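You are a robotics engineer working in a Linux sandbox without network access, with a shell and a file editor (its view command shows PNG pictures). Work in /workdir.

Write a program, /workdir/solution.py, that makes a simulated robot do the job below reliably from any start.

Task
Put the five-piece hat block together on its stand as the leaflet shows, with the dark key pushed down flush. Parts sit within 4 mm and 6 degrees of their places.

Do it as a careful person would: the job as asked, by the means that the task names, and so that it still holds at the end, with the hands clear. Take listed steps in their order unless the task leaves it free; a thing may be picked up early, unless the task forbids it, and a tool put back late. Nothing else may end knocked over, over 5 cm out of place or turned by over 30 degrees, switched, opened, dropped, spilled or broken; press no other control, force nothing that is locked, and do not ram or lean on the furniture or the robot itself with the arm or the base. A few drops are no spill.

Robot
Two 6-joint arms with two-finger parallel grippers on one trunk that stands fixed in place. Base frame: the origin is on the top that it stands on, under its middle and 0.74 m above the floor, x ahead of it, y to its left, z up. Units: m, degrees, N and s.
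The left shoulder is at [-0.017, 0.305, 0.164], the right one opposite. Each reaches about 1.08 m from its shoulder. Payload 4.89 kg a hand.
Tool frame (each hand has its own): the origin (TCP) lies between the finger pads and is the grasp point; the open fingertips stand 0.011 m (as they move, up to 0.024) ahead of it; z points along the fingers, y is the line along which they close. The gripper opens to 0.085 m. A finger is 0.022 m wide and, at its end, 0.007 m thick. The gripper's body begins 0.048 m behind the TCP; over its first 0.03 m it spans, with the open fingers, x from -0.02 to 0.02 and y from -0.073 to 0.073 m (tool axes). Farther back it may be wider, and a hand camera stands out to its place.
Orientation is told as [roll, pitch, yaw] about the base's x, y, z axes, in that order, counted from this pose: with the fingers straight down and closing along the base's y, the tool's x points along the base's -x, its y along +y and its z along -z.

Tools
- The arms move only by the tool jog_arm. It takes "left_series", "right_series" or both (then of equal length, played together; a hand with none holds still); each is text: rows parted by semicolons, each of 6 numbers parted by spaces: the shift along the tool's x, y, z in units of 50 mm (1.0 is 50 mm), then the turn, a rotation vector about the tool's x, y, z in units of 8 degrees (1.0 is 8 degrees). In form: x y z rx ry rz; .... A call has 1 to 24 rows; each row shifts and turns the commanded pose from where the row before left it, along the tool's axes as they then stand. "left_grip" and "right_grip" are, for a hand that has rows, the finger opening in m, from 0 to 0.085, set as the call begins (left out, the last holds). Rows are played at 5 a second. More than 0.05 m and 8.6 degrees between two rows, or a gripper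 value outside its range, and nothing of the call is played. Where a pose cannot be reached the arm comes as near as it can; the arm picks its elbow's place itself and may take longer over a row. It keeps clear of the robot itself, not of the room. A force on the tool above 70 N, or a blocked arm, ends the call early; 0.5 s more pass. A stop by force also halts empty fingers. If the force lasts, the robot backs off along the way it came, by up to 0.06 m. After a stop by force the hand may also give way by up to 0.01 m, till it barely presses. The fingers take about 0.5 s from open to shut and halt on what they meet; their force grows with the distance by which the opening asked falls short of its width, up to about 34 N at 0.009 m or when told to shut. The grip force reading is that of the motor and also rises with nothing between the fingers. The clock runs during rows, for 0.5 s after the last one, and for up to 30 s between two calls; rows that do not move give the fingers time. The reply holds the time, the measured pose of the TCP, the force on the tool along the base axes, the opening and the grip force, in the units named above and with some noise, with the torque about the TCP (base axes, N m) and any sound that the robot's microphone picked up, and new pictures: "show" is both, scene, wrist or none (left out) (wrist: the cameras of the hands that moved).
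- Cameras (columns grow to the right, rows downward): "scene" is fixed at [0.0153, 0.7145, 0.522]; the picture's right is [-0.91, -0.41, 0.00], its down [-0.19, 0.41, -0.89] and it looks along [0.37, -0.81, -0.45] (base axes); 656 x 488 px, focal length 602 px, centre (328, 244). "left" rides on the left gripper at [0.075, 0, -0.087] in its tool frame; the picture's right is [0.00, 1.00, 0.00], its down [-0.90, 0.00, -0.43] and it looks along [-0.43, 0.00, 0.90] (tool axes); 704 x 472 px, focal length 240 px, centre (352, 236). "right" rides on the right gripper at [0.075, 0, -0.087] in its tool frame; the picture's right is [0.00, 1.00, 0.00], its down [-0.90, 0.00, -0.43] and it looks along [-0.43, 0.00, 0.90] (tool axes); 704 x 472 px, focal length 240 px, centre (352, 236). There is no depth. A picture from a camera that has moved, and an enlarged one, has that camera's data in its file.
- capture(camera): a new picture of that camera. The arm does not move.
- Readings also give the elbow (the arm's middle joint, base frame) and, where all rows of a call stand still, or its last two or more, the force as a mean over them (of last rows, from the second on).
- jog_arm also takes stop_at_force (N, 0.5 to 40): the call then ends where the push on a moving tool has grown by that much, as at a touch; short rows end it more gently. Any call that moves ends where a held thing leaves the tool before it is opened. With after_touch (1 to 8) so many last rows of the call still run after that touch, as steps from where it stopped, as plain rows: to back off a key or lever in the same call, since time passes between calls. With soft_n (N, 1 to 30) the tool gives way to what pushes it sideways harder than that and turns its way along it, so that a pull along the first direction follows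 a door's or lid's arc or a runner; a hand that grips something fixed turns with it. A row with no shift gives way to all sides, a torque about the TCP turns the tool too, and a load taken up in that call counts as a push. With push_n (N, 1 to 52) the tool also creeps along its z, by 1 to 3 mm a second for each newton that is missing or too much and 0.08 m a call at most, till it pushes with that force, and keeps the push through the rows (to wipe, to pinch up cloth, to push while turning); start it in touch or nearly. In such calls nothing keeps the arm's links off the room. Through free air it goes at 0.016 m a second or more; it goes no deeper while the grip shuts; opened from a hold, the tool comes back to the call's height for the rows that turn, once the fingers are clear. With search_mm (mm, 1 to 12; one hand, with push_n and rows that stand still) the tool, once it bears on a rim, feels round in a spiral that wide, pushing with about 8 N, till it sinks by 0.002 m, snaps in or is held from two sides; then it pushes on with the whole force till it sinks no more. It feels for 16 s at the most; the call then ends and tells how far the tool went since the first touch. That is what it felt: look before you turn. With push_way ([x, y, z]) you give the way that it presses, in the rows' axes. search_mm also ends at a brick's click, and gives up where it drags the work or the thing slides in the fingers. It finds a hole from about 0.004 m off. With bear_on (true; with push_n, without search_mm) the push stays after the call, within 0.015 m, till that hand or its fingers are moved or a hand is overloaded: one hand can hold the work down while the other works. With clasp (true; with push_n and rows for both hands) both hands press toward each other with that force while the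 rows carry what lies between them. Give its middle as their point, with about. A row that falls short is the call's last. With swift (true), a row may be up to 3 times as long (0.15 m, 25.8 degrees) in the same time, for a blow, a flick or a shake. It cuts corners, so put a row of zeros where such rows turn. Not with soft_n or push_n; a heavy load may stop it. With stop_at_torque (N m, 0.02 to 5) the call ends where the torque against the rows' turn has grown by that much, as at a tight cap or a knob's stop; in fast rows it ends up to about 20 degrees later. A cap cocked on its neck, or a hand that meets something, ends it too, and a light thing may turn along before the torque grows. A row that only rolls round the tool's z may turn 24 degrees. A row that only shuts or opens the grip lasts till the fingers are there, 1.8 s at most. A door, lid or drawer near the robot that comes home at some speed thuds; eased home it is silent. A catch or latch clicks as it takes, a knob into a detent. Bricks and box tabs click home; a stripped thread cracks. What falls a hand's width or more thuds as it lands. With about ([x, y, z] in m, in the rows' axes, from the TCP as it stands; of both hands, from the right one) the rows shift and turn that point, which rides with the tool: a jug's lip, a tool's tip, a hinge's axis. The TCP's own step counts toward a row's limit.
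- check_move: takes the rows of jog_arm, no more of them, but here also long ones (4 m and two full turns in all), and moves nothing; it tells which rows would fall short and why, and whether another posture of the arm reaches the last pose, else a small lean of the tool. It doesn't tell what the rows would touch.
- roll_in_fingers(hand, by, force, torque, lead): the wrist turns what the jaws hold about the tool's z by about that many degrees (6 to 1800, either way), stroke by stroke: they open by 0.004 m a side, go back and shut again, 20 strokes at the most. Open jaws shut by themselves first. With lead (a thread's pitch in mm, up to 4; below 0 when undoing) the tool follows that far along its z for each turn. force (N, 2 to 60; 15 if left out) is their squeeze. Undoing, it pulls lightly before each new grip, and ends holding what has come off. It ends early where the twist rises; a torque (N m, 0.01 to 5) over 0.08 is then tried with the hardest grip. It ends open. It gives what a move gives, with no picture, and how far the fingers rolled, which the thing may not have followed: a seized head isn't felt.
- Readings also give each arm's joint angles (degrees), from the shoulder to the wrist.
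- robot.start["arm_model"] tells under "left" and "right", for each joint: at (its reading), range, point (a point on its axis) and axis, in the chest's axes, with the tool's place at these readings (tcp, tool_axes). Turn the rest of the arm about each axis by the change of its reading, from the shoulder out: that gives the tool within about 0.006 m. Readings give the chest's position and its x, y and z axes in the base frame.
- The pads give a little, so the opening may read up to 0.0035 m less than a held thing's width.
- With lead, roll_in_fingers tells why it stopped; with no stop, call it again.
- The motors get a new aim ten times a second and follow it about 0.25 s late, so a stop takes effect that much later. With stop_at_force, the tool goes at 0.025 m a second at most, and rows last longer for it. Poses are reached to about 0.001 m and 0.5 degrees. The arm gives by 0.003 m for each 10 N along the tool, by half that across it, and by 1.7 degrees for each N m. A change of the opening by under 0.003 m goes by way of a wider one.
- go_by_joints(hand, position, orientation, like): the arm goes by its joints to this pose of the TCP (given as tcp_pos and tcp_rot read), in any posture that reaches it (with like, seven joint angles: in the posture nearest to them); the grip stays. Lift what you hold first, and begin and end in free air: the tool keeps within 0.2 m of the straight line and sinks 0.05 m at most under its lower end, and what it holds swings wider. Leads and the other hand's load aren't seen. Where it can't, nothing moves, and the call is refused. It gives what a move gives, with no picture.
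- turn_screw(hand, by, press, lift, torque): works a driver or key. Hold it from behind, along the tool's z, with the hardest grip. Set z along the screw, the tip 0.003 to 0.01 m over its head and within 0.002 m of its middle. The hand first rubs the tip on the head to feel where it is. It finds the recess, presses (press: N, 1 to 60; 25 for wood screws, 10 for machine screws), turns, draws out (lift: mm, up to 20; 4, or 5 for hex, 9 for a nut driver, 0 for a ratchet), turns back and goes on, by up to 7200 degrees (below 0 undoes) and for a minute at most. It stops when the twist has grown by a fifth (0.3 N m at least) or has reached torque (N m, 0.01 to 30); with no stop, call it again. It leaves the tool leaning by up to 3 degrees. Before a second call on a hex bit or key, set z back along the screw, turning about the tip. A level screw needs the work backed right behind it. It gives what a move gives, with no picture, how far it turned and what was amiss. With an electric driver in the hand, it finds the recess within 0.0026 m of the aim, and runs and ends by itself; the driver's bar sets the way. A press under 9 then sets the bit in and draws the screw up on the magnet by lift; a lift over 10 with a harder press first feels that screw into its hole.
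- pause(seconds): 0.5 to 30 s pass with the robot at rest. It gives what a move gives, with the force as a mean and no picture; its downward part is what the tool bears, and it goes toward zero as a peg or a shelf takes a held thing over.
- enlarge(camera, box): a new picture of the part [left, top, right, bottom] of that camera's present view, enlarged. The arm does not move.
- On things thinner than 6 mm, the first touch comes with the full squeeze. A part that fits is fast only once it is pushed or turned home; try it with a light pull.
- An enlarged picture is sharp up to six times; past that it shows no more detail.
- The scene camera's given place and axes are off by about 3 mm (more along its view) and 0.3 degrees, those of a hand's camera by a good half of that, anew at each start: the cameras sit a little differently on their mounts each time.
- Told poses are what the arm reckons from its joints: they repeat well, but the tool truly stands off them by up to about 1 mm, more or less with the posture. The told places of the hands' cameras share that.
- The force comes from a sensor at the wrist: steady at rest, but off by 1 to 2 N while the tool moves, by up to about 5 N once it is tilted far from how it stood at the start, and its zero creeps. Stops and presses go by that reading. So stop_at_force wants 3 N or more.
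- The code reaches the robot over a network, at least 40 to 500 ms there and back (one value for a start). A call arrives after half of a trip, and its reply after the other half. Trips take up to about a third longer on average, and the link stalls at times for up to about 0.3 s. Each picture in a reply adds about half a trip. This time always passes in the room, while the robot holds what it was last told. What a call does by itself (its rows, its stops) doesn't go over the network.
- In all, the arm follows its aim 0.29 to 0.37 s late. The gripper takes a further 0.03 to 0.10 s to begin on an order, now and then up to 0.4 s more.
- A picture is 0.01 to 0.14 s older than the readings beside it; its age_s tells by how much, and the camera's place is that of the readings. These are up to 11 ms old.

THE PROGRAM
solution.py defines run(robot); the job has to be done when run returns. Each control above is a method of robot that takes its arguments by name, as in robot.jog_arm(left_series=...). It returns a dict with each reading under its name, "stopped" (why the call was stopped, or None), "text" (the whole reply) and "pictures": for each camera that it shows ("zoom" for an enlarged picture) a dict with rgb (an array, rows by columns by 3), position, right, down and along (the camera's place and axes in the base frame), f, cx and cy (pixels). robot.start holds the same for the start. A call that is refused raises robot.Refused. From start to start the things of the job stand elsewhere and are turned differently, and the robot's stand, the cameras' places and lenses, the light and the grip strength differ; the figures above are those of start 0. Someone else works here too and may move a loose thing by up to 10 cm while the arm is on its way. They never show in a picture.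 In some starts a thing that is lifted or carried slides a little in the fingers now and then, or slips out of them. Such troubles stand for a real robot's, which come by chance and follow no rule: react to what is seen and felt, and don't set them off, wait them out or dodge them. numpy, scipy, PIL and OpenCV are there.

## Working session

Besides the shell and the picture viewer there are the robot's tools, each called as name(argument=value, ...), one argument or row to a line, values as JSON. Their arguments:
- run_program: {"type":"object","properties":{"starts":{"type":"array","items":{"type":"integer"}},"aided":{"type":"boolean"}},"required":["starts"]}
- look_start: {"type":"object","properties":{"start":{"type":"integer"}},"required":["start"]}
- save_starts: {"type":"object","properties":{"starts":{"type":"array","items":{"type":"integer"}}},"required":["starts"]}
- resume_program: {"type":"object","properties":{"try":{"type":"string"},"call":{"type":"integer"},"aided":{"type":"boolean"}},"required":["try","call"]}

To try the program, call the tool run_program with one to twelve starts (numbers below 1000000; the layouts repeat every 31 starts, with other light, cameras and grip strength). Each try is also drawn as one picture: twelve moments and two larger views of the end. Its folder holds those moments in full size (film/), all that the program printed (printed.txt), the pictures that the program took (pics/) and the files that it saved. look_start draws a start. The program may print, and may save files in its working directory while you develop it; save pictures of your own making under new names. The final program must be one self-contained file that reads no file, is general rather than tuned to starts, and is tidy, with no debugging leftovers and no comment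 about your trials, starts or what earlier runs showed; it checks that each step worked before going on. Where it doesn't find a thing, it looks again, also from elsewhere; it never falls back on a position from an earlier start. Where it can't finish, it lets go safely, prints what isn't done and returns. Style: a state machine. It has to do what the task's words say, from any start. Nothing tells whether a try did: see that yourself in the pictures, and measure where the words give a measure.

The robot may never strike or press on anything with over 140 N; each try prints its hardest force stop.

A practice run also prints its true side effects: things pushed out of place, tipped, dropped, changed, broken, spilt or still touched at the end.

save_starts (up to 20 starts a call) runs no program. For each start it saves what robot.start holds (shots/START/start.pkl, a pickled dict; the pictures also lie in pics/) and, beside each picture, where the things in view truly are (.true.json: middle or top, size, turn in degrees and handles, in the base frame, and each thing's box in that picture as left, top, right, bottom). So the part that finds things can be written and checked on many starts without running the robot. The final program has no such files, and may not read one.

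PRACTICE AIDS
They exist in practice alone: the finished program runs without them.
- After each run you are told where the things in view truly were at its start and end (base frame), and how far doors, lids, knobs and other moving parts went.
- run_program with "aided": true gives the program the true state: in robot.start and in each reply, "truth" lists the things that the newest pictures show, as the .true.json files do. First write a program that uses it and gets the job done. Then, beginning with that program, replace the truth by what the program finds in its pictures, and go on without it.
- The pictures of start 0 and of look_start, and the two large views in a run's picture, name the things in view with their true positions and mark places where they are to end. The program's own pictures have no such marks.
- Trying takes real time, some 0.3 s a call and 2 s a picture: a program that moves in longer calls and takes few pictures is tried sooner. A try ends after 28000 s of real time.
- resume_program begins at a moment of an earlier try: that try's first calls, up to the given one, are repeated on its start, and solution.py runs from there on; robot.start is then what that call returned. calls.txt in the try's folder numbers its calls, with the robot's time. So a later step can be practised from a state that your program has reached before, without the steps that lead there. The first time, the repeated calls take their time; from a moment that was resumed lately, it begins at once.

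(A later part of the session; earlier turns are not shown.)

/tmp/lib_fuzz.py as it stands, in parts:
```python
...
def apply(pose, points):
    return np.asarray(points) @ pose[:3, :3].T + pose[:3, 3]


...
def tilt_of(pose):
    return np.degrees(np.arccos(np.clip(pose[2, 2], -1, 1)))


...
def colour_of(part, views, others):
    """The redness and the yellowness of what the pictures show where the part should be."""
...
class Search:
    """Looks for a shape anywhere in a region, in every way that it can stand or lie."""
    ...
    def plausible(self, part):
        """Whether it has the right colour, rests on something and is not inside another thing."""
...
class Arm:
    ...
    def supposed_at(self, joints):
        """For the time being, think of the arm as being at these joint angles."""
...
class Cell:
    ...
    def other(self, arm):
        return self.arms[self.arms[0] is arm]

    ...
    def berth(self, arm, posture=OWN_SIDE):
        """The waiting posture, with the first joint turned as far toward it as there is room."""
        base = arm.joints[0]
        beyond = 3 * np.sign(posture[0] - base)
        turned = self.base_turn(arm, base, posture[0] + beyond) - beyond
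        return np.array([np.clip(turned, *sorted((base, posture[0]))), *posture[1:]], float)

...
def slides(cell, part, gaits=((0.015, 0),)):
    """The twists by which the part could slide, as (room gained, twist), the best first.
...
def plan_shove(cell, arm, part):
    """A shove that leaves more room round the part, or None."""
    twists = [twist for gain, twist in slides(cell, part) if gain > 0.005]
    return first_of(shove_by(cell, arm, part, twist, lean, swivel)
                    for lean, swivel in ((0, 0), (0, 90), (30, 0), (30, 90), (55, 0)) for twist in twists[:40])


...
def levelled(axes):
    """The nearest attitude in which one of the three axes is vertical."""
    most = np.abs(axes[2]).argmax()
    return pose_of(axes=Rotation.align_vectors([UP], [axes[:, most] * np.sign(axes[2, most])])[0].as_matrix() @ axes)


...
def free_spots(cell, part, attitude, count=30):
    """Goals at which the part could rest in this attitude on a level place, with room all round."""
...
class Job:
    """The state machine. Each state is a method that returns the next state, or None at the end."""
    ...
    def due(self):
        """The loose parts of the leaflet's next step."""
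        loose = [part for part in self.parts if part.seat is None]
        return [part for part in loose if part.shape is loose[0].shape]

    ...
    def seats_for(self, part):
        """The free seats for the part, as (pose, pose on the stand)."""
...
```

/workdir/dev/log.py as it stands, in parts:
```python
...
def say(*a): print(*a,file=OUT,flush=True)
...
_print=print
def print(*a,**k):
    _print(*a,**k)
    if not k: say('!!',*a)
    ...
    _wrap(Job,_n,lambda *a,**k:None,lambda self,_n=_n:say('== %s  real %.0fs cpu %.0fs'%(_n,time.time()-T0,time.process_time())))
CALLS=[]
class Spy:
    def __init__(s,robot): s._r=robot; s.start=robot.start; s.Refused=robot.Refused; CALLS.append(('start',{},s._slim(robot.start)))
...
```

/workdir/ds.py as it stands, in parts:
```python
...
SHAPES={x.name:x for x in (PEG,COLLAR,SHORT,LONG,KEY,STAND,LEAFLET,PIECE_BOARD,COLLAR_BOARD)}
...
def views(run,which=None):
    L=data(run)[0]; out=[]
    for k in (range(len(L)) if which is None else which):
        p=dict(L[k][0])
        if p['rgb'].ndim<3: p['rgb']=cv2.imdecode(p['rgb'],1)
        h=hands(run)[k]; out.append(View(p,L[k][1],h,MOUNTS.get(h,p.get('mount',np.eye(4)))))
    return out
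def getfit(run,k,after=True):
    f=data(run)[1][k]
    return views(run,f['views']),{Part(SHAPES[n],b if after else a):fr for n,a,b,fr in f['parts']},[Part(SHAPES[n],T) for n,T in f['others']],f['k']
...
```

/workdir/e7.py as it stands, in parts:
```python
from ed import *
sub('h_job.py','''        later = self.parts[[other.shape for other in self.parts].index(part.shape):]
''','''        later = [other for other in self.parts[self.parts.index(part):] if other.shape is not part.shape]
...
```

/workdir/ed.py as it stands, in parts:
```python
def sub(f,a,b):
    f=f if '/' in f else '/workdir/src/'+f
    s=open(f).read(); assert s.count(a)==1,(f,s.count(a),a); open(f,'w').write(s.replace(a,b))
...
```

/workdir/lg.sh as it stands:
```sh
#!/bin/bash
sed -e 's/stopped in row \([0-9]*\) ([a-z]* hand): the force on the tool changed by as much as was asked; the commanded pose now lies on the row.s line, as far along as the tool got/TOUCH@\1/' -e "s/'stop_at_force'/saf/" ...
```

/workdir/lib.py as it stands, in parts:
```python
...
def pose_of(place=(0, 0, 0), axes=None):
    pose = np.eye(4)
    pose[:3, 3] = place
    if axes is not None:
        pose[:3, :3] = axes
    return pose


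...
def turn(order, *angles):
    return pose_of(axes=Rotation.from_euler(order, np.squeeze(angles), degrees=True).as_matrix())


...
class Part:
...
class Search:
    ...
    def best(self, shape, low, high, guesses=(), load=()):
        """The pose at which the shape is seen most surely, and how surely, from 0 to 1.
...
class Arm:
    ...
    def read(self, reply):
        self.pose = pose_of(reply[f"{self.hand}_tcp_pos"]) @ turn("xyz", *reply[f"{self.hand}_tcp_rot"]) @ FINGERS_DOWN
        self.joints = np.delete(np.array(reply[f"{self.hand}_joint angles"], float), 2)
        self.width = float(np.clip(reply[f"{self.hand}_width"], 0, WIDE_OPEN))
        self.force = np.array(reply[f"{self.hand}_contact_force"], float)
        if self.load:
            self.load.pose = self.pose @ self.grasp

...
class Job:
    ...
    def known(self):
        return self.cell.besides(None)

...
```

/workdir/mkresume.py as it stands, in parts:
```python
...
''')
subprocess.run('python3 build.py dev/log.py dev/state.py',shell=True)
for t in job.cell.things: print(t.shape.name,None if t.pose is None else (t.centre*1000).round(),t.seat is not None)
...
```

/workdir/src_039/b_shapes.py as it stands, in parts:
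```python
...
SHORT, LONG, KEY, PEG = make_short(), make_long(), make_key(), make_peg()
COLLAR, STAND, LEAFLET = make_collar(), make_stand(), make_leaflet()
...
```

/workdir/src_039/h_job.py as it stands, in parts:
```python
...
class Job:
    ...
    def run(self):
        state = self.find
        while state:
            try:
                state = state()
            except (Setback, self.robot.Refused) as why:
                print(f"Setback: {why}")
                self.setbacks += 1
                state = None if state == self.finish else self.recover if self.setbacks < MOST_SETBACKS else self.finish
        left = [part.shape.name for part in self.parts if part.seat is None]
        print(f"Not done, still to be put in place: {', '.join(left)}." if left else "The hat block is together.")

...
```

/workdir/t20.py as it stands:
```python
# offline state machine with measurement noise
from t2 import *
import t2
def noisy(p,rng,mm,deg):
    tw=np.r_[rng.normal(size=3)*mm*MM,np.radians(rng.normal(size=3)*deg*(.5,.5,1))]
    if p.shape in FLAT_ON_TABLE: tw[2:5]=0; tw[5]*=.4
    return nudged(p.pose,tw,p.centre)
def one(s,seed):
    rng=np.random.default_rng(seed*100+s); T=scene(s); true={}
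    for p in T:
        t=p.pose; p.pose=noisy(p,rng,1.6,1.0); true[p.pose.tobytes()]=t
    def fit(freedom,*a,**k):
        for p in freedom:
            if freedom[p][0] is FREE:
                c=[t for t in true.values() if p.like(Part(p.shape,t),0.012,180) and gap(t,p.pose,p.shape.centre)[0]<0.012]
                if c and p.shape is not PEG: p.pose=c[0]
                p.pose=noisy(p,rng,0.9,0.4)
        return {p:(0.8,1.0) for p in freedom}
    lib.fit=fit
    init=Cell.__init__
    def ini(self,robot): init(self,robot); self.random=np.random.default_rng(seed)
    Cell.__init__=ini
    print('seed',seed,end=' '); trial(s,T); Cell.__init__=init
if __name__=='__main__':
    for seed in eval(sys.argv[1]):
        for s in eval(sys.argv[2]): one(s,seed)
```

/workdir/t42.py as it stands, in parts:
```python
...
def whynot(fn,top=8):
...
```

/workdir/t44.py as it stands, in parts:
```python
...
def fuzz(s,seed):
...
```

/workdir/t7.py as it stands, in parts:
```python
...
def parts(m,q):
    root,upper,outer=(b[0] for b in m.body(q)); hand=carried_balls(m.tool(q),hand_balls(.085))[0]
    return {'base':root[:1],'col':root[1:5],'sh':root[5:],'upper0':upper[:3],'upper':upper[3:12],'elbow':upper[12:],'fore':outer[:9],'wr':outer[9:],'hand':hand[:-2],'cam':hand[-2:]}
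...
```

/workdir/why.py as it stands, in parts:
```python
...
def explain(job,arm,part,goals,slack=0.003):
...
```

```bash
cd /workdir && cp -r src src_039; pgrep -af t44; wc -l v/fuzz_a.txt; grep -c . v/fuzz_a.txt; grep -i 'not done\|no way\|Setback\|Error\|Trace' v/fuzz_a.txt | cut -c1-420
```

```text
62 v/fuzz_a.txt
62
seed 2 24 [MOVED peg [337. 167.]] [There is no way to take the peg.] [There is no way to take the peg.] [There is no way to take the peg.] [There is no way to take the peg.] [Not done, still to be put in place: peg, collar, short piece] 205s 42 calls
```

```bash
cd /workdir && ./lg.sh 039_start213 | grep -B32 -A22 'met something' | cut -c1-200; echo; ./lg.sh 039_start226 | grep '^ stand \|^==' | grep -v 'approach\|take\|carry\|choose' | head -30 | cut -c1-130
```

```text
 peg q0.53/0.11 (320.1 59.7 6.0|0.0 0.0 7.9) d [-0.2 0.2 0. ] [-0. -0. 0.]
 collar q0.68/1.90 (319.6 59.2 24.2|-0.1 0.2 9.4) d [-0.1 0.1 0.2] [-0.2 0.1 0.4]
 short q0.81/0.64 (320.1 60.4 30.1|-0.1 -0.0 7.6) d [-0.2 -0. -0.2] [-0.2 0. 0.2]
 short q0.78/0.51 (318.8 60.0 30.1|-0.0 -0.3 -172.3) d [-0.2 0.1 0.1] [-0.1 0.1 0.1]
 confirm#51 [] sta0.67/6.5 lon0.62/5.0 pie0.65/5.7 col0.73/7.3 col0.55/7.9 sho0.75/5.2 sho0.78/6.1 key0.60/12.2
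 at call 416
== choose real 1105s cpu 74s
 plan right long piece 2 ('seat', '(379.1 -141.4 92.3|179.2 0.0 -179.9)', '(319.9 59.6 30.2|0.0 0.1 7.7)', 'cost 0.7', 0.082) 0.1s
== prepare real 1105s cpu 75s
 fit#52 [73, 74]
 long p q0.86/1.30 (380.7 -190.4 8.0|0.1 0.0 0.0) d [ 1.6 0.5 -1.3] [-0.7 0.1 -0.1]
 fit#53 [73, 74]
 long p q0.86/1.30 (380.9 -190.5 8.0|0.0 0.0 0.0) d [ 0.2 -0.1 0. ] [ 0. 0. -0.]
 confirm#54 [] sta0.50/3.3 lon0.83/8.1 pie0.79/2.8 col0.56/2.8 col0.52/6.0 sho0.67/8.2 sho0.69/7.4 peg0.42/3.2
 plan right long piece 2 ('seat', '(380.9 -140.5 91.0|180.0 -0.0 -180.0)', '(319.9 59.6 30.2|0.0 0.1 7.7)', 'cost 0.4', 0.082) 0.1s
== approach real 1124s cpu 75s
 play right 3 {} grip 0.082 -> None tcp [ 447.7 -219.8 181.4] miss [ 0. 0. -0.1] F [-0.6 1.4 -0.3] w 0.0823
 fit#55 [76]
 long p q0.79/0.41 (380.5 -190.3 8.0|0.2 0.1 0.1) d [-0.4 0. 0.2] [0.2 0.1 0.1]
 at call 433
== take real 1133s cpu 75s
 play right 12 {saf: 6} -> None tcp [ 380.7 -140.6 91.2] miss [ 0.2 -0.1 0.1] F [ 0. 0.1 -0.1] w 0.0823
 play right 1 {} grip 0.060 -> None tcp [ 379.9 -141. 91. ] miss [0.1 0. 0. ] F [ 0.1 0.3 -0.1] w 0.0605
 play right 3 {} grip 0.000 -> None tcp [ 379.9 -141.3 91. ] miss [ 0. -0.3 0. ] F [-0.3 -0.1 -0.2] w 0.0558
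== carry real 1146s cpu 75s
 at call 443
== put real 1160s cpu 76s
 SLID [ 0.3 1.1 21.3] [ 2. 0.4 -0.4] 0.4s
 fit#56 [77]
 long p q0.66/0.36 (317.3 82.3 54.8|-2.1 0.3 8.0) d [-0. 0.2 -5.9] [0.1 0.1 0.1]
 stand q0.72/1.25 (319.4 59.1 0.2|0.0 0.1 7.6) d [-0.5 -0.5 0. ] [-0. -0. -0.1]
 play right 4 {saf: 6} -> TOUCH@4 tcp [312.2 113.4 165.9] miss [ 0.4 -0.2 -0.3] F [-0.3 0.4 -3.6] w 0.0493
!! Setback: the long piece met something above its place
 at call 446
== recover real 1167s cpu 76s
== carry real 1172s cpu 76s
 at call 450
== put real 1180s cpu 77s
 fit#57 [78]
 long p q0.73/0.38 (381.6 -193.2 59.5|-2.8 -0.4 0.2) d [-0.1 0. -1.4] [-2.9 -0.4 -0.1]
 play right 6 {saf: 6} -> None tcp [ 380.6 -146.3 135.1] miss [ 0.2 0. -0.1] F [-0.6 0.6 -3.6] w 0.0493
 fit#58 [79]
 long p q0.75/0.37 (380.7 -190.9 23.4|-0.4 0.0 0.2) d [-0.1 -0. -0.5] [-0.3 0.1 -0. ]
 play right 1 {saf: 8} -> None tcp [ 380.4 -146.4 135.9] miss [-0.1 0.2 0.2] F [ 0. 0.5 -4.6] w 0.0493
 play right 2 {saf: 8} -> None tcp [ 379.5 -146.4 129.7] miss [-1. 0.2 -0. ] F [-0.4 1. -3.1] w 0.0493
 play right 10 {saf: 6, 'soft_n': 4} -> TOUCH@8 tcp [ 380.5 -146. 120.5] miss [-0.1 0. 8.6] F [-1.1 0.2 -2.4] w 0.0493
== release real 1205s cpu 77s
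 play right 3 {} grip 0.061 -> None tcp [ 380.6 -146. 120.5] miss [0.1 0. 0. ] F [-0.8 0.5 -0.5] w 0.0619
== review real 1208s cpu 78s
 confirm#59 [] lea0.88/4.0 sta0.58/21.6 lon0.72/12.4 lon0.66/9.2 pie0.79/14.9 col0.71/16.8 col0.55/23.6 sho0.67/18.1 sho0.73/19.2 key0.53/18.3 peg0.45/9.9
 fit#60 [80, 81, 82, 83]
 stand q0.60/8.07 (319.4 59.4 0.2|0.0 0.1 7.7) d [ 0. 0.3 -0. ] [-0. 0. 0.1]
== find real 1235s cpu 79s
 at call 479
== choose real 1235s cpu 79s

== find real 0s cpu 1s
 stand q0.46/15.27 (355.3 44.3 -0.0|0.1 0.1 -0.4) d [-1.7 0.1 -0. ] [0.1 0.1 0.1]
== prepare real 413s cpu 55s
== put real 485s cpu 56s
 stand q0.54/0.46 (355.9 45.3 -0.0|0.1 0.1 -0.7) d [0.7 1. 0. ] [-0. -0. -0.3]
 stand q0.68/0.38 (356.2 45.3 -0.0|0.1 0.1 -0.8) d [ 0.3 -0. 0. ] [-0. -0. -0.2]
== release real 528s cpu 57s
== check real 532s cpu 57s
 stand q0.71/3.17 (362.1 43.6 -0.0|0.1 0.1 -0.2) d [ 5.9 -1.8 0. ] [ 0. -0. 0.7]
 stand q0.75/3.01 (362.7 43.5 0.0|0.1 0.1 -0.2) d [ 0.6 -0.1 0. ] [ 0. -0. -0.]
== prepare real 553s cpu 58s
== put real 603s cpu 59s
 stand q0.74/0.79 (360.8 44.2 0.0|0.1 0.1 -0.5) d [-1.9 0.7 0. ] [ 0. -0. -0.3]
 stand q0.60/0.63 (360.8 44.5 0.0|0.1 0.1 -0.2) d [0. 0.3 0. ] [ 0. -0. 0.3]
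== release real 628s cpu 61s
== check real 631s cpu 61s
 stand q0.68/5.17 (362.2 43.9 0.0|0.1 0.1 0.0) d [ 1.4 -0.6 0. ] [-0. 0. 0.2]
 stand q0.75/2.41 (362.0 43.6 0.0|0.1 0.1 0.2) d [-0.2 -0.3 0. ] [0. 0. 0.2]
== prepare real 652s cpu 62s
== put real 711s cpu 63s
 stand q0.64/2.15 (361.5 43.9 0.1|0.1 0.1 0.0) d [-0.5 0.3 0. ] [-0. -0. -0.2]
 stand q0.65/2.05 (361.2 44.1 0.1|0.1 0.1 -0.0) d [-0.2 0.2 0. ] [-0. -0. -0.]
== release real 742s cpu 64s
== check real 746s cpu 64s
 stand q0.68/4.71 (361.1 44.8 0.1|0.1 0.1 -0.0) d [-0.2 0.6 0. ] [-0. -0. -0.]
 stand q0.70/2.19 (361.2 44.4 0.1|0.1 0.0 0.2) d [ 0.2 -0.3 -0. ] [-0. -0. 0.2]
== prepare real 769s cpu 65s
== put real 834s cpu 66s
 stand q0.75/1.75 (361.3 44.2 0.1|0.1 0.0 0.1) d [ 0.1 -0.2 0. ] [-0. -0. -0.2]
 stand q0.74/1.70 (361.2 44.1 0.1|0.1 0.0 0.1) d [-0.1 -0.1 0. ] [-0. -0. -0.]
```

```bash
cd /workdir && ./lg.sh 039_start226 | sed -n '/== take/,/== choose/p' | head -34 | cut -c1-220; awk '{print $(NF-2), $0}' v/fuzz_a.txt | sort -n | tail -8 | cut -c1-260
```

```text
== take real 461s cpu 56s
 play left 12 {saf: 6} -> None tcp [304.1 166.9 26.9] miss [ 0.6 -0.2 -0.1] F [-0.3 0.8 1.2] w 0.042
 play left 1 {} grip 0.020 -> None tcp [304.1 166.7 26.9] miss [0. 0.1 0. ] F [-1.1 0.9 1. ] w 0.02
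 play left 3 {} grip 0.000 -> None tcp [304.1 166.7 26.9] miss [0. 0. 0.] F [-1.1 0.8 1.3] w 0.0156
== carry real 471s cpu 56s
 at call 88
== put real 485s cpu 56s
 fit#4 [20]
 peg q0.47/0.09 (355.0 43.4 64.1|-0.9 0.5 59.4) d [-0. -0.4 -0.9] [-0.9 -0.7 0. ]
 stand q0.54/0.46 (355.9 45.3 -0.0|0.1 0.1 -0.7) d [0.7 1. 0. ] [-0. -0. -0.3]
 play left 5 {saf: 6} -> None tcp [366.6 60.6 84.9] miss [ 0.4 -0.3 -0.1] F [ 2. 1.2 -2.2] w 0.0156
 fit#5 [21]
 peg q0.43/0.09 (356.3 44.7 37.5|0.2 0.3 59.3) d [-0. -0.4 -0.3] [-0.3 0.5 0. ]
 stand q0.68/0.38 (356.2 45.3 -0.0|0.1 0.1 -0.8) d [ 0.3 -0. 0. ] [-0. -0. -0.2]
 play left 1 {saf: 8} -> None tcp [366.2 61.6 85.4] miss [-0.2 0.5 -0.1] F [ 2.2 0.8 -2.4] w 0.0156
 play left 2 {saf: 8} -> None tcp [366.2 61.6 80.9] miss [-0.2 0.5 0.4] F [ 2.5 0.7 -2.4] w 0.0156
 play left 18 {saf: 6, 'soft_n': 4} -> TOUCH@5 tcp [366.3 61.3 75.1] miss [-0.8 -0.3 29.5] F [ 1.8 0.6 -2.5] w 0.0156
 play left 5 {'push_n': 12, 'search_mm': 5, 'push_way': [0.8607420270039439, 0.011548792401489594, 0.5089103932355968]} -> None tcp [371.7 59.8 51.5] miss [ 5.4 -1.5 -23.6] F [3.5 7.5 6.1] w 0.0156
== release real 528s cpu 57s
 play left 3 {} grip 0.028 -> None tcp [371.7 59.8 51.5] miss [0. 0. 0.] F [ 2.1 0.6 -2.2] w 0.0279
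== check real 532s cpu 57s
 play left 3 {} grip 0.085 -> None tcp [401.9 109.3 85.3] miss [ 0.1 0.1 -0.1] F [ 2.8 0. -1.8] w 0.085
 fit#6 [22, 23]
 stand q0.71/3.17 (362.1 43.6 -0.0|0.1 0.1 -0.2) d [ 5.9 -1.8 0. ] [ 0. -0. 0.7]
 fit#7 [22, 23]
 stand q0.75/3.01 (362.7 43.5 0.0|0.1 0.1 -0.2) d [ 0.6 -0.1 0. ] [ 0. -0. -0.]
 peg q0.50/0.16 (363.1 42.7 5.8|-0.0 0.3 59.9) d [-4.3 0.7 -0.2] [ 0. -0. -0.1]
 confirm#8 [] sta0.68/11.2 col0.54/5.8 col0.44/5.8 peg0.44/3.3
 at call 118
== choose real 553s cpu 58s
== take real 584s cpu 59s
 play left 12 {saf: 6} -> None tcp [390.2 256. 39. ] miss [-0.2 0. -0.3] F [0.8 0.4 1.1] w 0.0384
 play left 1 {} grip 0.016 -> None tcp [391.2 256.4 40.1] miss [-0.1 0.1 0. ] F [0. 0.7 1. ] w 0.0164
 play left 3 {} grip 0.000 -> None tcp [391.2 256.3 40.1] miss [ 0. -0.1 0. ] F [0.1 0. 0.6] w 0.0127
29s seed 2 14 peg:l1 col:l2 [MOVED short [ 71. -94.]] sho:r11 sho:r1 [MOVED stand [209. 111.]] [MOVED long  [ 449. -405.]] lon:r2 lon:l2 key:r7 29s 275 calls
37s seed 3 4 peg:l2 [MOVED colla [289. 280.]] col:l4 sho:l0 key:l*7 [MOVED short [  62. -178.]] sho:r2 lon:r1 lon:r2 key:r1 37s 291 calls
57s seed 2 9 peg:l9 col:l1 sho:r0 [MOVED short [125. -51.]] sho:r2 [MOVED long  [ 267. -442.]] lon:r4 lon:r2 key:r0 57s 271 calls
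58s seed 2 6 [MOVED peg [253. 471.]] peg:l4 col:l2 sho:r1 sho:r1 [MOVED stand [217. 113.]] [MOVED long  [  81. -201.]] lon:r3 drag tip:r lon:l2 key:r1 58s 294 calls
78s seed 2 7 [MOVED peg [324. 270.]] peg:l1 col:l1 sho:r1 sho:r2 [MOVED long  [ 403. -316.]] lon:r1 lon:r2 key:r10 78s 269 calls
82s seed 2 8 peg:l0 col:l1 sho:r8 sho:r11 [MOVED stand [276. -20.]] lon:r3 [MOVED stand [338.  -0.]] [MOVED long  [ 137. -117.]] lon:r1 key:r1 82s 270 calls
97s seed 2 4 peg:l2 col:l2 sho:l0 [MOVED key [ 222. -262.]] [MOVED key [ 204. -322.]] key:l*7 [MOVED stand [257. -10.]] sho:l1 lon:r1 lon:r2 key:r1 97s 291 calls
205s seed 2 24 [MOVED peg [337. 167.]] [There is no way to take the peg.] [There is no way to take the peg.] [There is no way to take the peg.] [There is no way to take the peg.] [Not done, still to be put in place: peg, collar, short piece] 205s 42 calls
```

```bash
cd /workdir && cat > t45.py <<'E'
from t44 import *
import t42,why,t2,t20
jobs=[]; ch=Job.look_again
def la(job): jobs.append(job); raise KeyboardInterrupt
Job.look_again=la
try: fuzz(int(sys.argv[1]),int(sys.argv[2]))
except KeyboardInterrupt: pass
job=jobs[0]; cell=job.cell; part=job.due[0]; print(part.centre,tilt_of(part.pose),part.pose[:3,2],part.lowest)
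why.top(job,'v/m.png')
S=slides(cell,part); print(len(S)); [print(round(g,3),(t*1000).round()) for g,t in S[:12]]
for arm in cell.arms:
    with arm.supposed_at(cell.berth(arm)),cell.other(arm).supposed_at(cell.berth(cell.other(arm))):
        t=time.time(); print(arm.hand,bool(t42.whynot(lambda:plan_shove(cell,arm,part))),time.time()-t)
        why.explain(job,arm,part,job.seats_for(part)+free_spots(cell,part,levelled(part.pose[:3,:3])))
E
timeout 550 python3 t45.py 24 2
```

```text
seed 2 [ 0.33693358  0.16665915 -0.00651369] 90.3130124954215 [-0.15454204 -0.98797111 -0.00546307] -0.014636492346353808
9
0.003 [ 5. 30.  0.  0.  0.  0.]
-0.01 [ 7. 44.  0.  0.  0.  0.]
-0.003 [ 23. 148.   0.   0.   0.   0.]
-0.017 [ 9. 59.  0.  0.  0.  0.]
-0.018 [12. 74.  0.  0.  0.  0.]
-0.018 [14. 89.  0.  0.  0.  0.]
-0.013 [ 21. 133.   0.   0.   0.   0.]
-0.018 [ 16. 104.   0.   0.   0.   0.]
-0.018 [ 19. 119.   0.   0.   0.   0.]
left False 0.011457204818725586
   left peg 18541 options
       708 ('take', '', 'if lowest_of(ends) < self.ceiling + slack or low', '')
right False 0.01157689094543457
   right peg 19379 options
       842 ('take', '', 'if lowest_of(ends) < self.ceiling + slack or low', '')
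       36 ('take', '', 'if not arm.model.allows(joints).all():', '')
```

View /workdir/v/m.png

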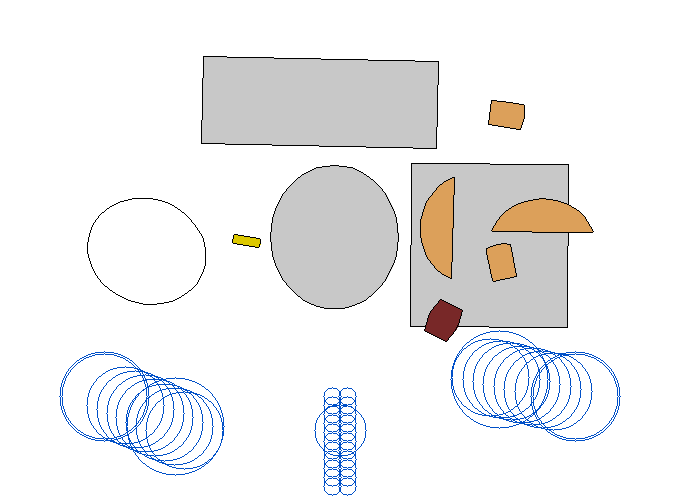

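```bash
cd /workdir && cat > t46.py <<'E'
from t44 import *
def la(job): raise KeyboardInterrupt
Job.look_again=la
ch=Job.choose
def c(job):
    p=job.parts[0]; print('choose',(p.centre*1000).round(1),round(p.lowest*1000,1),len(p.shape.skin),apply(p.pose,p.shape.skin)[:,2].min().round(4),flush=True); return ch(job)
Job.choose=c
ins=Job.inspect
def i(job,arm,p):
    r=ins(job,arm,p); print('  inspect',(p.centre*1000).round(1)); return r
Job.inspect=i
try: fuzz(24,2)
except KeyboardInterrupt: pass
E
timeout 550 python3 t46.py; sed -n '/^class Shape/,/^PEG/p' src/b_shapes.py | head -120
```

```text
seed 2 choose [292.2 142.5   3.6] -4.6 4 -0.0045
choose [336.9 166.7  -6.5] -14.6 4 0.0
class Shape:
    """A body skinned over a stack of anticlockwise rings (mm), with points along its edges.

    rests: the turns that lay it on a side on which it can lie; twins: the turns that leave it
    looking the same.
    """

    def __init__(self, name, rings, solids, rests=(), twins=(), spacing=2.5, hides_itself=False):
        rings = np.array(rings, float) * MM
        self.name, self.spacing, self.hides_itself = name, spacing * MM, hides_itself
        self.solids = [Solid(corners) for corners in solids]
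        self.rests, self.twins = [np.eye(4), *rests], [np.eye(4), *twins]
        corners = rings.reshape(-1, 3)
        self.corners = corners[ConvexHull(corners).vertices]
        self.centre = (corners.min(0) + corners.max(0)) / 2
        self.radius = np.linalg.norm(corners - self.centre, axis=1).max()
        self.height = corners[:, 2].max()

        beside = np.roll(rings, -1, 1)
        faces = unit(np.cross(beside[1:] - rings[:-1], rings[1:] - beside[:-1]))
        lid = np.broadcast_to(UP, faces[:1].shape)
        below, above = (faces[-1:], faces[:1]) if np.allclose(rings[0], rings[-1]) else (-lid, lid)
        skin = np.concatenate([below, faces, above])
        start, end, first, second = (np.vstack([a.reshape(-1, 3), b.reshape(-1, 3)]) for a, b in (
            (rings, rings[:-1]), (beside, rings[1:]), (skin[1:], np.roll(faces, 1, 1)), (skin[:-1], faces)))
        length = np.linalg.norm(end - start, axis=1) * (dot(first, second) < 0.99999)
        total = np.cumsum(length)
        marks = np.arange(spacing * MM / 2, total[-1], spacing * MM)
        edge = np.searchsorted(total, marks)
        self.tangents = unit(end - start)[edge]
        self.points = end[edge] - self.tangents * (total[edge] - marks)[:, None]
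        self.first, self.second = first[edge], second[edge]
        self.sharp = dot(self.first, self.second) < np.cos(np.radians(32))
        self.convex = dot(np.cross(self.first, self.second), self.tangents) > 0
        # Edges that run close together look like one, so each counts for less.
        parallel = np.abs(self.tangents @ self.tangents.T) > 0.9
        close = (cdist(self.points, self.points) < 4.5 * MM) & parallel & self.sharp
        self.showing = np.where(self.sharp, 1 / (close.sum(1) * spacing / 9).clip(1), self.convex * 1.0)
        grid = np.mgrid[tuple(slice(a, b, 0.008) for a, b in zip(corners.min(0), corners.max(0)))].reshape(3, -1).T
        depth = np.min([solid.distance(grid) for solid in self.solids], 0)
        surface = np.vstack([self.points, grid[(depth < 1e-4) & (depth > -0.008)]])
        self.skin = surface[np.unique(np.round(surface / 0.018), axis=0, return_index=True)[1]]

    def edges_seen_from(self, eye):
        """Indices of the edge points that show as outline or crease from the eye."""
        rays = eye - self.points
        first, second = dot(self.first, rays) > 0, dot(self.second, rays) > 0
        seen = np.flatnonzero((self.convex & (first != second)) | (self.sharp & first & second))
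        for solid in self.solids if self.hides_itself else ():
            seen = seen[~solid.hides(self.points[seen], eye)]
        return seen


def oval(a, b, z, count=48):
    angle = np.arange(count) * 2 * np.pi / count
    return np.stack([a * np.cos(angle), b * np.sin(angle), np.full(count, z)], 1)


def oblong(a, b, z):
    return np.array([(a, -b, z), (a, b, z), (-a, b, z), (-a, -b, z)], float)


# The crown is an oval of 94 by 80 mm half-axes that narrows upward: (height in mm, scale).
CROWN = ((0, 0.982), (1.6, 1), (28, 0.997), (50, 0.986), (70, 0.968), (85.8, 0.934), (96.8, 0.885),
         (103.9, 0.82), (108.3, 0.73), (110, 0.61))
HALF_TURN = turn("z", 180)


def make_short():
    rings = []
    for z, scale in CROWN:
        arc = [(94 * np.sqrt(scale ** 2 - (y / 80) ** 2), y, z) for y in np.linspace(-21.5, 21.5, 5)]
        rings.append([*arc, (32, 21.5, z), (32, -21.5, z)])
    return Shape("short piece", rings, [rings], rests=[turn("x", 90), turn("x", -90), turn("y", -90), turn("y", 87)])


def make_long():
    def ring(z, scale, count):
        angle = np.linspace(-1, 1, count) * np.arccos(22 / (80 * scale))
        return [(-94 * scale * np.sin(a), 80 * scale * np.cos(a), z) for a in angle]

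    rings = [ring(z, scale, 21) + [(-7, 22, z), (-7, 28, z), (7, 28, z), (7, 22, z)] for z, scale in CROWN]
    solid = [ring(*CROWN[k], 9) for k in (0, 3, 5, 7, 9)]
    return Shape("long piece", rings, [solid], rests=[turn("x", 90), turn("x", -88)])


def make_key():
    def ring(z, inset, rib):
        a, b, c = 31.5 - inset, 21.5 - inset, 27 - inset
        half = [(a, -b), (a, b), (rib, b), (rib, c), (-rib, c), (-rib, b)]
        return [(side * x, side * y, z) for side in (1, -1) for x, y in half]

    rings = np.array([ring(0, 3, 6), ring(8, 0, 6), ring(109.3, 0, 6), ring(110, 0.6, 5.4)])
    return Shape("key", rings, [rings[:, [0, 1, 6, 7]], rings[:, [3, 4, 9, 10]]], twins=[HALF_TURN], hides_itself=True,
                 rests=[turn("y", 90), turn("x", 90)])


def make_peg():
    rings = [oval(r, r, z, 20) for r, z in ((6.5, 0), (8, 1.5), (8, 46.5), (6.5, 48))]
    return Shape("peg", rings, [rings], rests=[turn("y", 90), turn("y", 62)],
                 twins=[shift(z=0.048) @ turn("x", 180)], spacing=1.5)


def make_collar():
    section = ((0, 0), (12, 0), (12, 22), (10, 24), (2, 24), (0, 22), (0, 0))
    rings = np.array([oval(95 + d, 81 + d, z) for d, z in section])
    solids = [rings[:, np.arange(k, k + 4) % 48] for k in range(0, 48, 3)]
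    return Shape("collar", rings, solids, twins=[HALF_TURN], spacing=4)


def make_stand():
    steps = ((34, 0), (34, 18), (29, 24), (0, 24), (0, 28), (-2, 30))
    rings = np.array([oval(94 + d, 80 + d, z) for d, z in steps] + [oval(8.5, 8.5, 30), oval(8.5, 8.5, 29.9)])
    return Shape("stand", rings, [rings[:3, ::2], rings[3:6, ::2]], twins=[HALF_TURN], spacing=4, hides_itself=True)


def make_leaflet():
    rings = [[(x + 3, -210, z), (x + 3, 210, z), (x, 210, z), (x, -210, z)] for x, z in ((-95, 2), (57, 264))]
    return Shape("leaflet", rings, [np.vstack([*rings, oblong(97, 210, 0)])], spacing=8)
```

```bash
cd /workdir && python3 - <<'E'
from ed import *
sub('b_shapes.py','''        self.skin = surface[np.unique(np.round(surface / 0.018), axis=0, return_index=True)[1]]
''','''        patches = np.round(surface / min(0.018, self.radius / 3.3))
        self.skin = surface[np.unique(patches, axis=0, return_index=True)[1]]
''')
sub('h_job.py','''            except (Setback, self.robot.Refused) as why:
''','''            except Exception as why:    # whatever stops a step, the robot must back off safely and look
''')
sub('dev/log.py','''CALLS=[]
class Spy''','''def _guard(n):
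    f=getattr(Job,n)
    @functools.wraps(f)
    def g(self):
        try: return f(self)
        except Setback: raise
        except Exception:
            import traceback; say('BUG',traceback.format_exc()); _print('BUG in',n); raise
    setattr(Job,n,g)
for _n in 'look_again review find prepare choose approach take carry put release press check recover finish tip_up shove drag'.split(): _guard(_n)
CALLS=[]
class Spy''')
E
python3 build.py dev/log.py; python3 -c "
from lib import *
for s in (PEG,COLLAR,SHORT,LONG,KEY): print(s.name,len(s.skin),round(s.radius,4))"; (timeout 550 python3 t20.py "[1,2]" "[9,20,10]" & timeout 550 python3 t20.py "[1,2]" "[22,24,0,4]"; wait) 2>&1 | cut -c1-200
```

```text
peg 62 0.0249
collar 136 0.1077
short piece 73 0.0667
long piece 243 0.1089
key 104 0.0665
seed 1 9 peg:l11 col:l1 sho:r0 sho:r2 lon:r3 lon:r2 key:r0 10s 274 calls
seed 1 20 peg:l12 col:l1 sho:r1 sho:r1 lon:r2 lon:r1 key:r1 10s 263 calls
seed 1 22 peg:l~5 peg:l9 col:l1 sho:r1 sho:r2 lon:r2 lon:r2 key:r1 25s 302 calls
seed 1 10 col:l1 sho:r1 sho:r2 lon:r2 lon:r2 key:r1 8s 232 calls
seed 1 24 peg:l11 col:l1 sho:r1 sho:r2 lon:r1 lon:r2 key:r1 11s 285 calls
seed 2 9 peg:l9 col:l1 sho:r0 sho:r2 lon:r2 lon:r2 key:r0 10s 266 calls
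seed 1 0 peg:l0 col:l1 sho:r5 sho:r4 lon:l4 lon:r2 key:r2 11s 258 calls
seed 2 20 peg:l9 col:l1 sho:r1 sho:r1 lon:r2 lon:r1 key:r1 10s 262 calls
seed 2 10 col:l1 sho:r1 sho:r2 lon:r2 lon:r2 key:r1 9s 228 calls
seed 1 4 peg:l2 col:l2 sho:l0 key:l*8 sho:l1 lon:r1 lon:r2 key:r1 44s 290 calls
seed 2 22 peg:l~4 peg:l11 col:l1 sho:r1 sho:r2 lon:r2 lon:r2 key:r1 26s 295 calls
seed 2 24 peg:l~3 peg:l9 col:l1 sho:r1 sho:r2 lon:r1 lon:r2 key:r1 25s 307 calls
seed 2 0 peg:l0 col:l1 sho:r5 sho:r4 lon:l4 lon:r2 key:r2 14s 256 calls
seed 2 4 peg:l2 col:l2 sho:l0 key:l*7 sho:l1 lon:r1 lon:r2 key:r1 44s 284 calls
```

```bash
cd /workdir && cat > t47.py <<'E'
import os; os.environ['OMP_NUM_THREADS']='1'
from ds import *
out=[]
old=PEG.skin.copy(); surf=PEG.points; coarse=surf[np.unique(np.round(surf/0.018),axis=0,return_index=True)[1]]
for f in sorted(glob.glob('runs/03[3489]*/log.txt')):
    run=f.split('/')[1]
    V,fr,others,kw=getfit(run,0)
    peg=[p for p in fr if p.shape is PEG][0]; rest=[p for p in fr if p is not peg]
    PEG.skin=old; a=colour_of(peg,V,rest)[1]; ok=Search.plausible(type('S',(),dict(known=rest,views=V))(),peg); PEG.skin=coarse; b=colour_of(peg,V,rest)[1]
    out.append((round(a,2),round(b,2),bool(ok),run))
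print(*sorted(out)[:8],sep='\n'); print(np.median([o[0] for o in out]),np.median([o[1] for o in out]),sum(o[2] for o in out),len(out))
E
timeout 550 python3 t47.py | sed 's/np.float64//g'
```

```text
((0.25), (0.24), False, '033_start130')
((0.26), (0.13), False, '033_start141')
((0.27), (0.21), False, '033_start149')
((0.39), (0.48), True, '039_start241')
((0.4), (0.4), True, '038_start210')
((0.4), (0.4), True, '039_start210')
((0.41), (0.44), True, '038_start208')
((0.41), (0.47), True, '039_start226')
0.55 0.55 45 48
```

```bash
cd /workdir && for r in 033_start130 033_start141 033_start149; do ./lg.sh $r | grep -m6 'search peg\| peg q' | cut -c1-140; echo; done
```

```text
 search peg 9 (278.9 370.7 8.8|2.9 5.2 0.3) [281. 370. 33.] m0.29 2.7s
 search peg 13 (279.4 374.1 12.8|0.8 8.5 9.2) [283. 374. 37.] m0.27 3.6s
 search peg 3 (280.6 376.0 9.3|0.0 -0.3 -3.0) [280. 376. 33.] m0.46 0.5s
 peg q0.72/0.16 (281.0 374.3 8.1|-0.9 -1.5 6.7) d [-0.1 -1.5 -1.2] [-0.8 -1.3 7.2]
 peg q0.73/0.16 (279.8 374.8 8.0|0.0 -0.0 9.8) d [-1.3 0.6 -0. ] [ 0. -0. 3.1]
 peg q0.63/0.08 (281.3 376.0 8.0|0.0 0.0 15.7) d [ 1.6 1.2 -0. ] [ 0. 0. -0.1]

 search peg 9 (266.9 205.9 -4.8|0.5 0.3 -18.2) [267. 206. 19.] m0.46 3.1s
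 peg q0.75/0.19 (268.6 205.1 -0.6|0.2 -0.3 106.1) d [ 1.7 -0.7 4.2] [-0.3 0.1 2.7]
 peg q0.76/0.19 (268.8 204.9 -0.0|0.0 -0.0 107.6) d [ 0.2 -0.1 -0. ] [0. 0. 1.5]
 peg q0.64/0.11 (268.9 204.6 -0.2|-0.1 -0.2 150.3) d [ 0.2 -0.4 -0.2] [ 0.2 0.1 -0.1]
 peg q0.57/0.07 (337.7 64.0 63.7|0.2 0.5 119.5) d [-0.2 -0.1 -0.9] [-0.5 -0.2 0. ]
 peg q0.52/0.08 (337.5 64.2 37.9|0.4 0.2 119.5) d [-0. 0.1 -0.4] [-0.3 0.1 -0. ]

 search peg 9 (299.2 286.6 8.5|0.3 0.2 -5.9) [299. 287. 32.] m0.43 3.0s
 peg q0.73/0.16 (301.5 287.7 9.8|-1.5 -2.6 97.1) d [1.8 0. 1.3] [ 2.7 -0.8 -17.5]
 peg q0.63/0.09 (301.6 285.5 9.7|0.0 -3.0 67.6) d [ 0.1 -2.2 -0.1] [-0. 0. -0.]
 peg q0.57/0.07 (294.5 3.9 63.8|0.2 3.6 -6.4) d [-0.7 -0.3 -1. ] [ 0.9 3.6 -0. ]
 peg q0.53/0.07 (293.9 2.6 39.3|0.2 -0.2 -6.4) d [-0.3 -0.2 0.2] [ 0.1 -0.2 0. ]
 peg q0.61/0.15 (293.5 1.0 5.8|-0.1 0.4 -6.3) d [ 0.1 -1.7 -0.2] [-0. -0. 0.1]
```

```bash
cd /workdir && cat > t48.py <<'E'
import os; os.environ['OMP_NUM_THREADS']='1'
from ds import *
import lib,sys
for f in sorted(glob.glob('runs/0[23]*/log.txt')):
    run=f.split('/')[1]; s=int(run.split('start')[1])
    if s%31 not in (9,20,22,24) or int(run[:3])<24 or run[:3] in('035','036','037') or s%2!=int(sys.argv[1]): continue
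    txt=open(f).read(); known=[]; peg=None
    for m in re.finditer(r'search ([a-z ]+) (\d+) \(([^|]*)\|([^)]*)\) \[[^\]]*\] m([\d.]+)',txt.split('== choose')[0]):
        T=pose_of(np.array(m[3].split(),float)/1000)@turn('xyz',*map(float,m[4].split()))
        if m[1]=='peg': peg=Part(PEG,T)
        elif m[2]=='9': known.append(Part(SHAPES[m[1]],T))
    V=views(run,range(9)); seen=[]
    pl=Search.plausible
    def spy(self,p): r=pl(self,p); seen.append((round(np.linalg.norm(p.centre-peg.centre)*1000),round(colour_of(p,V,known)[1],2),bool(r))); return r
    Search.plausible=spy
    pose,m=Search(V,known).best(PEG,np.array([-0.05,-0.55,0]),np.array([0.7,0.55,0.1])); Search.plausible=pl
    print(run,round(m,2),seen,flush=True)
E
(timeout 550 python3 t48.py 0 & timeout 550 python3 t48.py 1; wait) | sed 's/np.float64//g'
```

```text
024_start102 0.25 [(3, (0.48), False), (26, (0.2), False), (30, (0.31), False), (26, (0.28), False), (26, (0.23), False), (17, (0.42), True)]
024_start117 0.34 [(8, (0.48), True), (7, (0.48), True)]
039_start237 0.29 [(5, (0.52), True), (2, (0.52), True)]
034_start164 0.29 [(1, (0.47), True), (13, (0.48), True)]
039_start241 0.28 [(5, (0.42), True)]
038_start206 0.29 [(1, (0.5), True)]
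038_start208 0.25 [(1, (0.45), True), (8, (0.43), False)]
038_start210 0.28 [(3, (0.41), True)]
039_start206 0.35 [(2, (0.52), True), (1, (0.52), True)]
039_start210 0.29 [(4, (0.42), True)]
039_start226 0.27 [(3, (0.46), True), (4, (0.46), True)]
```

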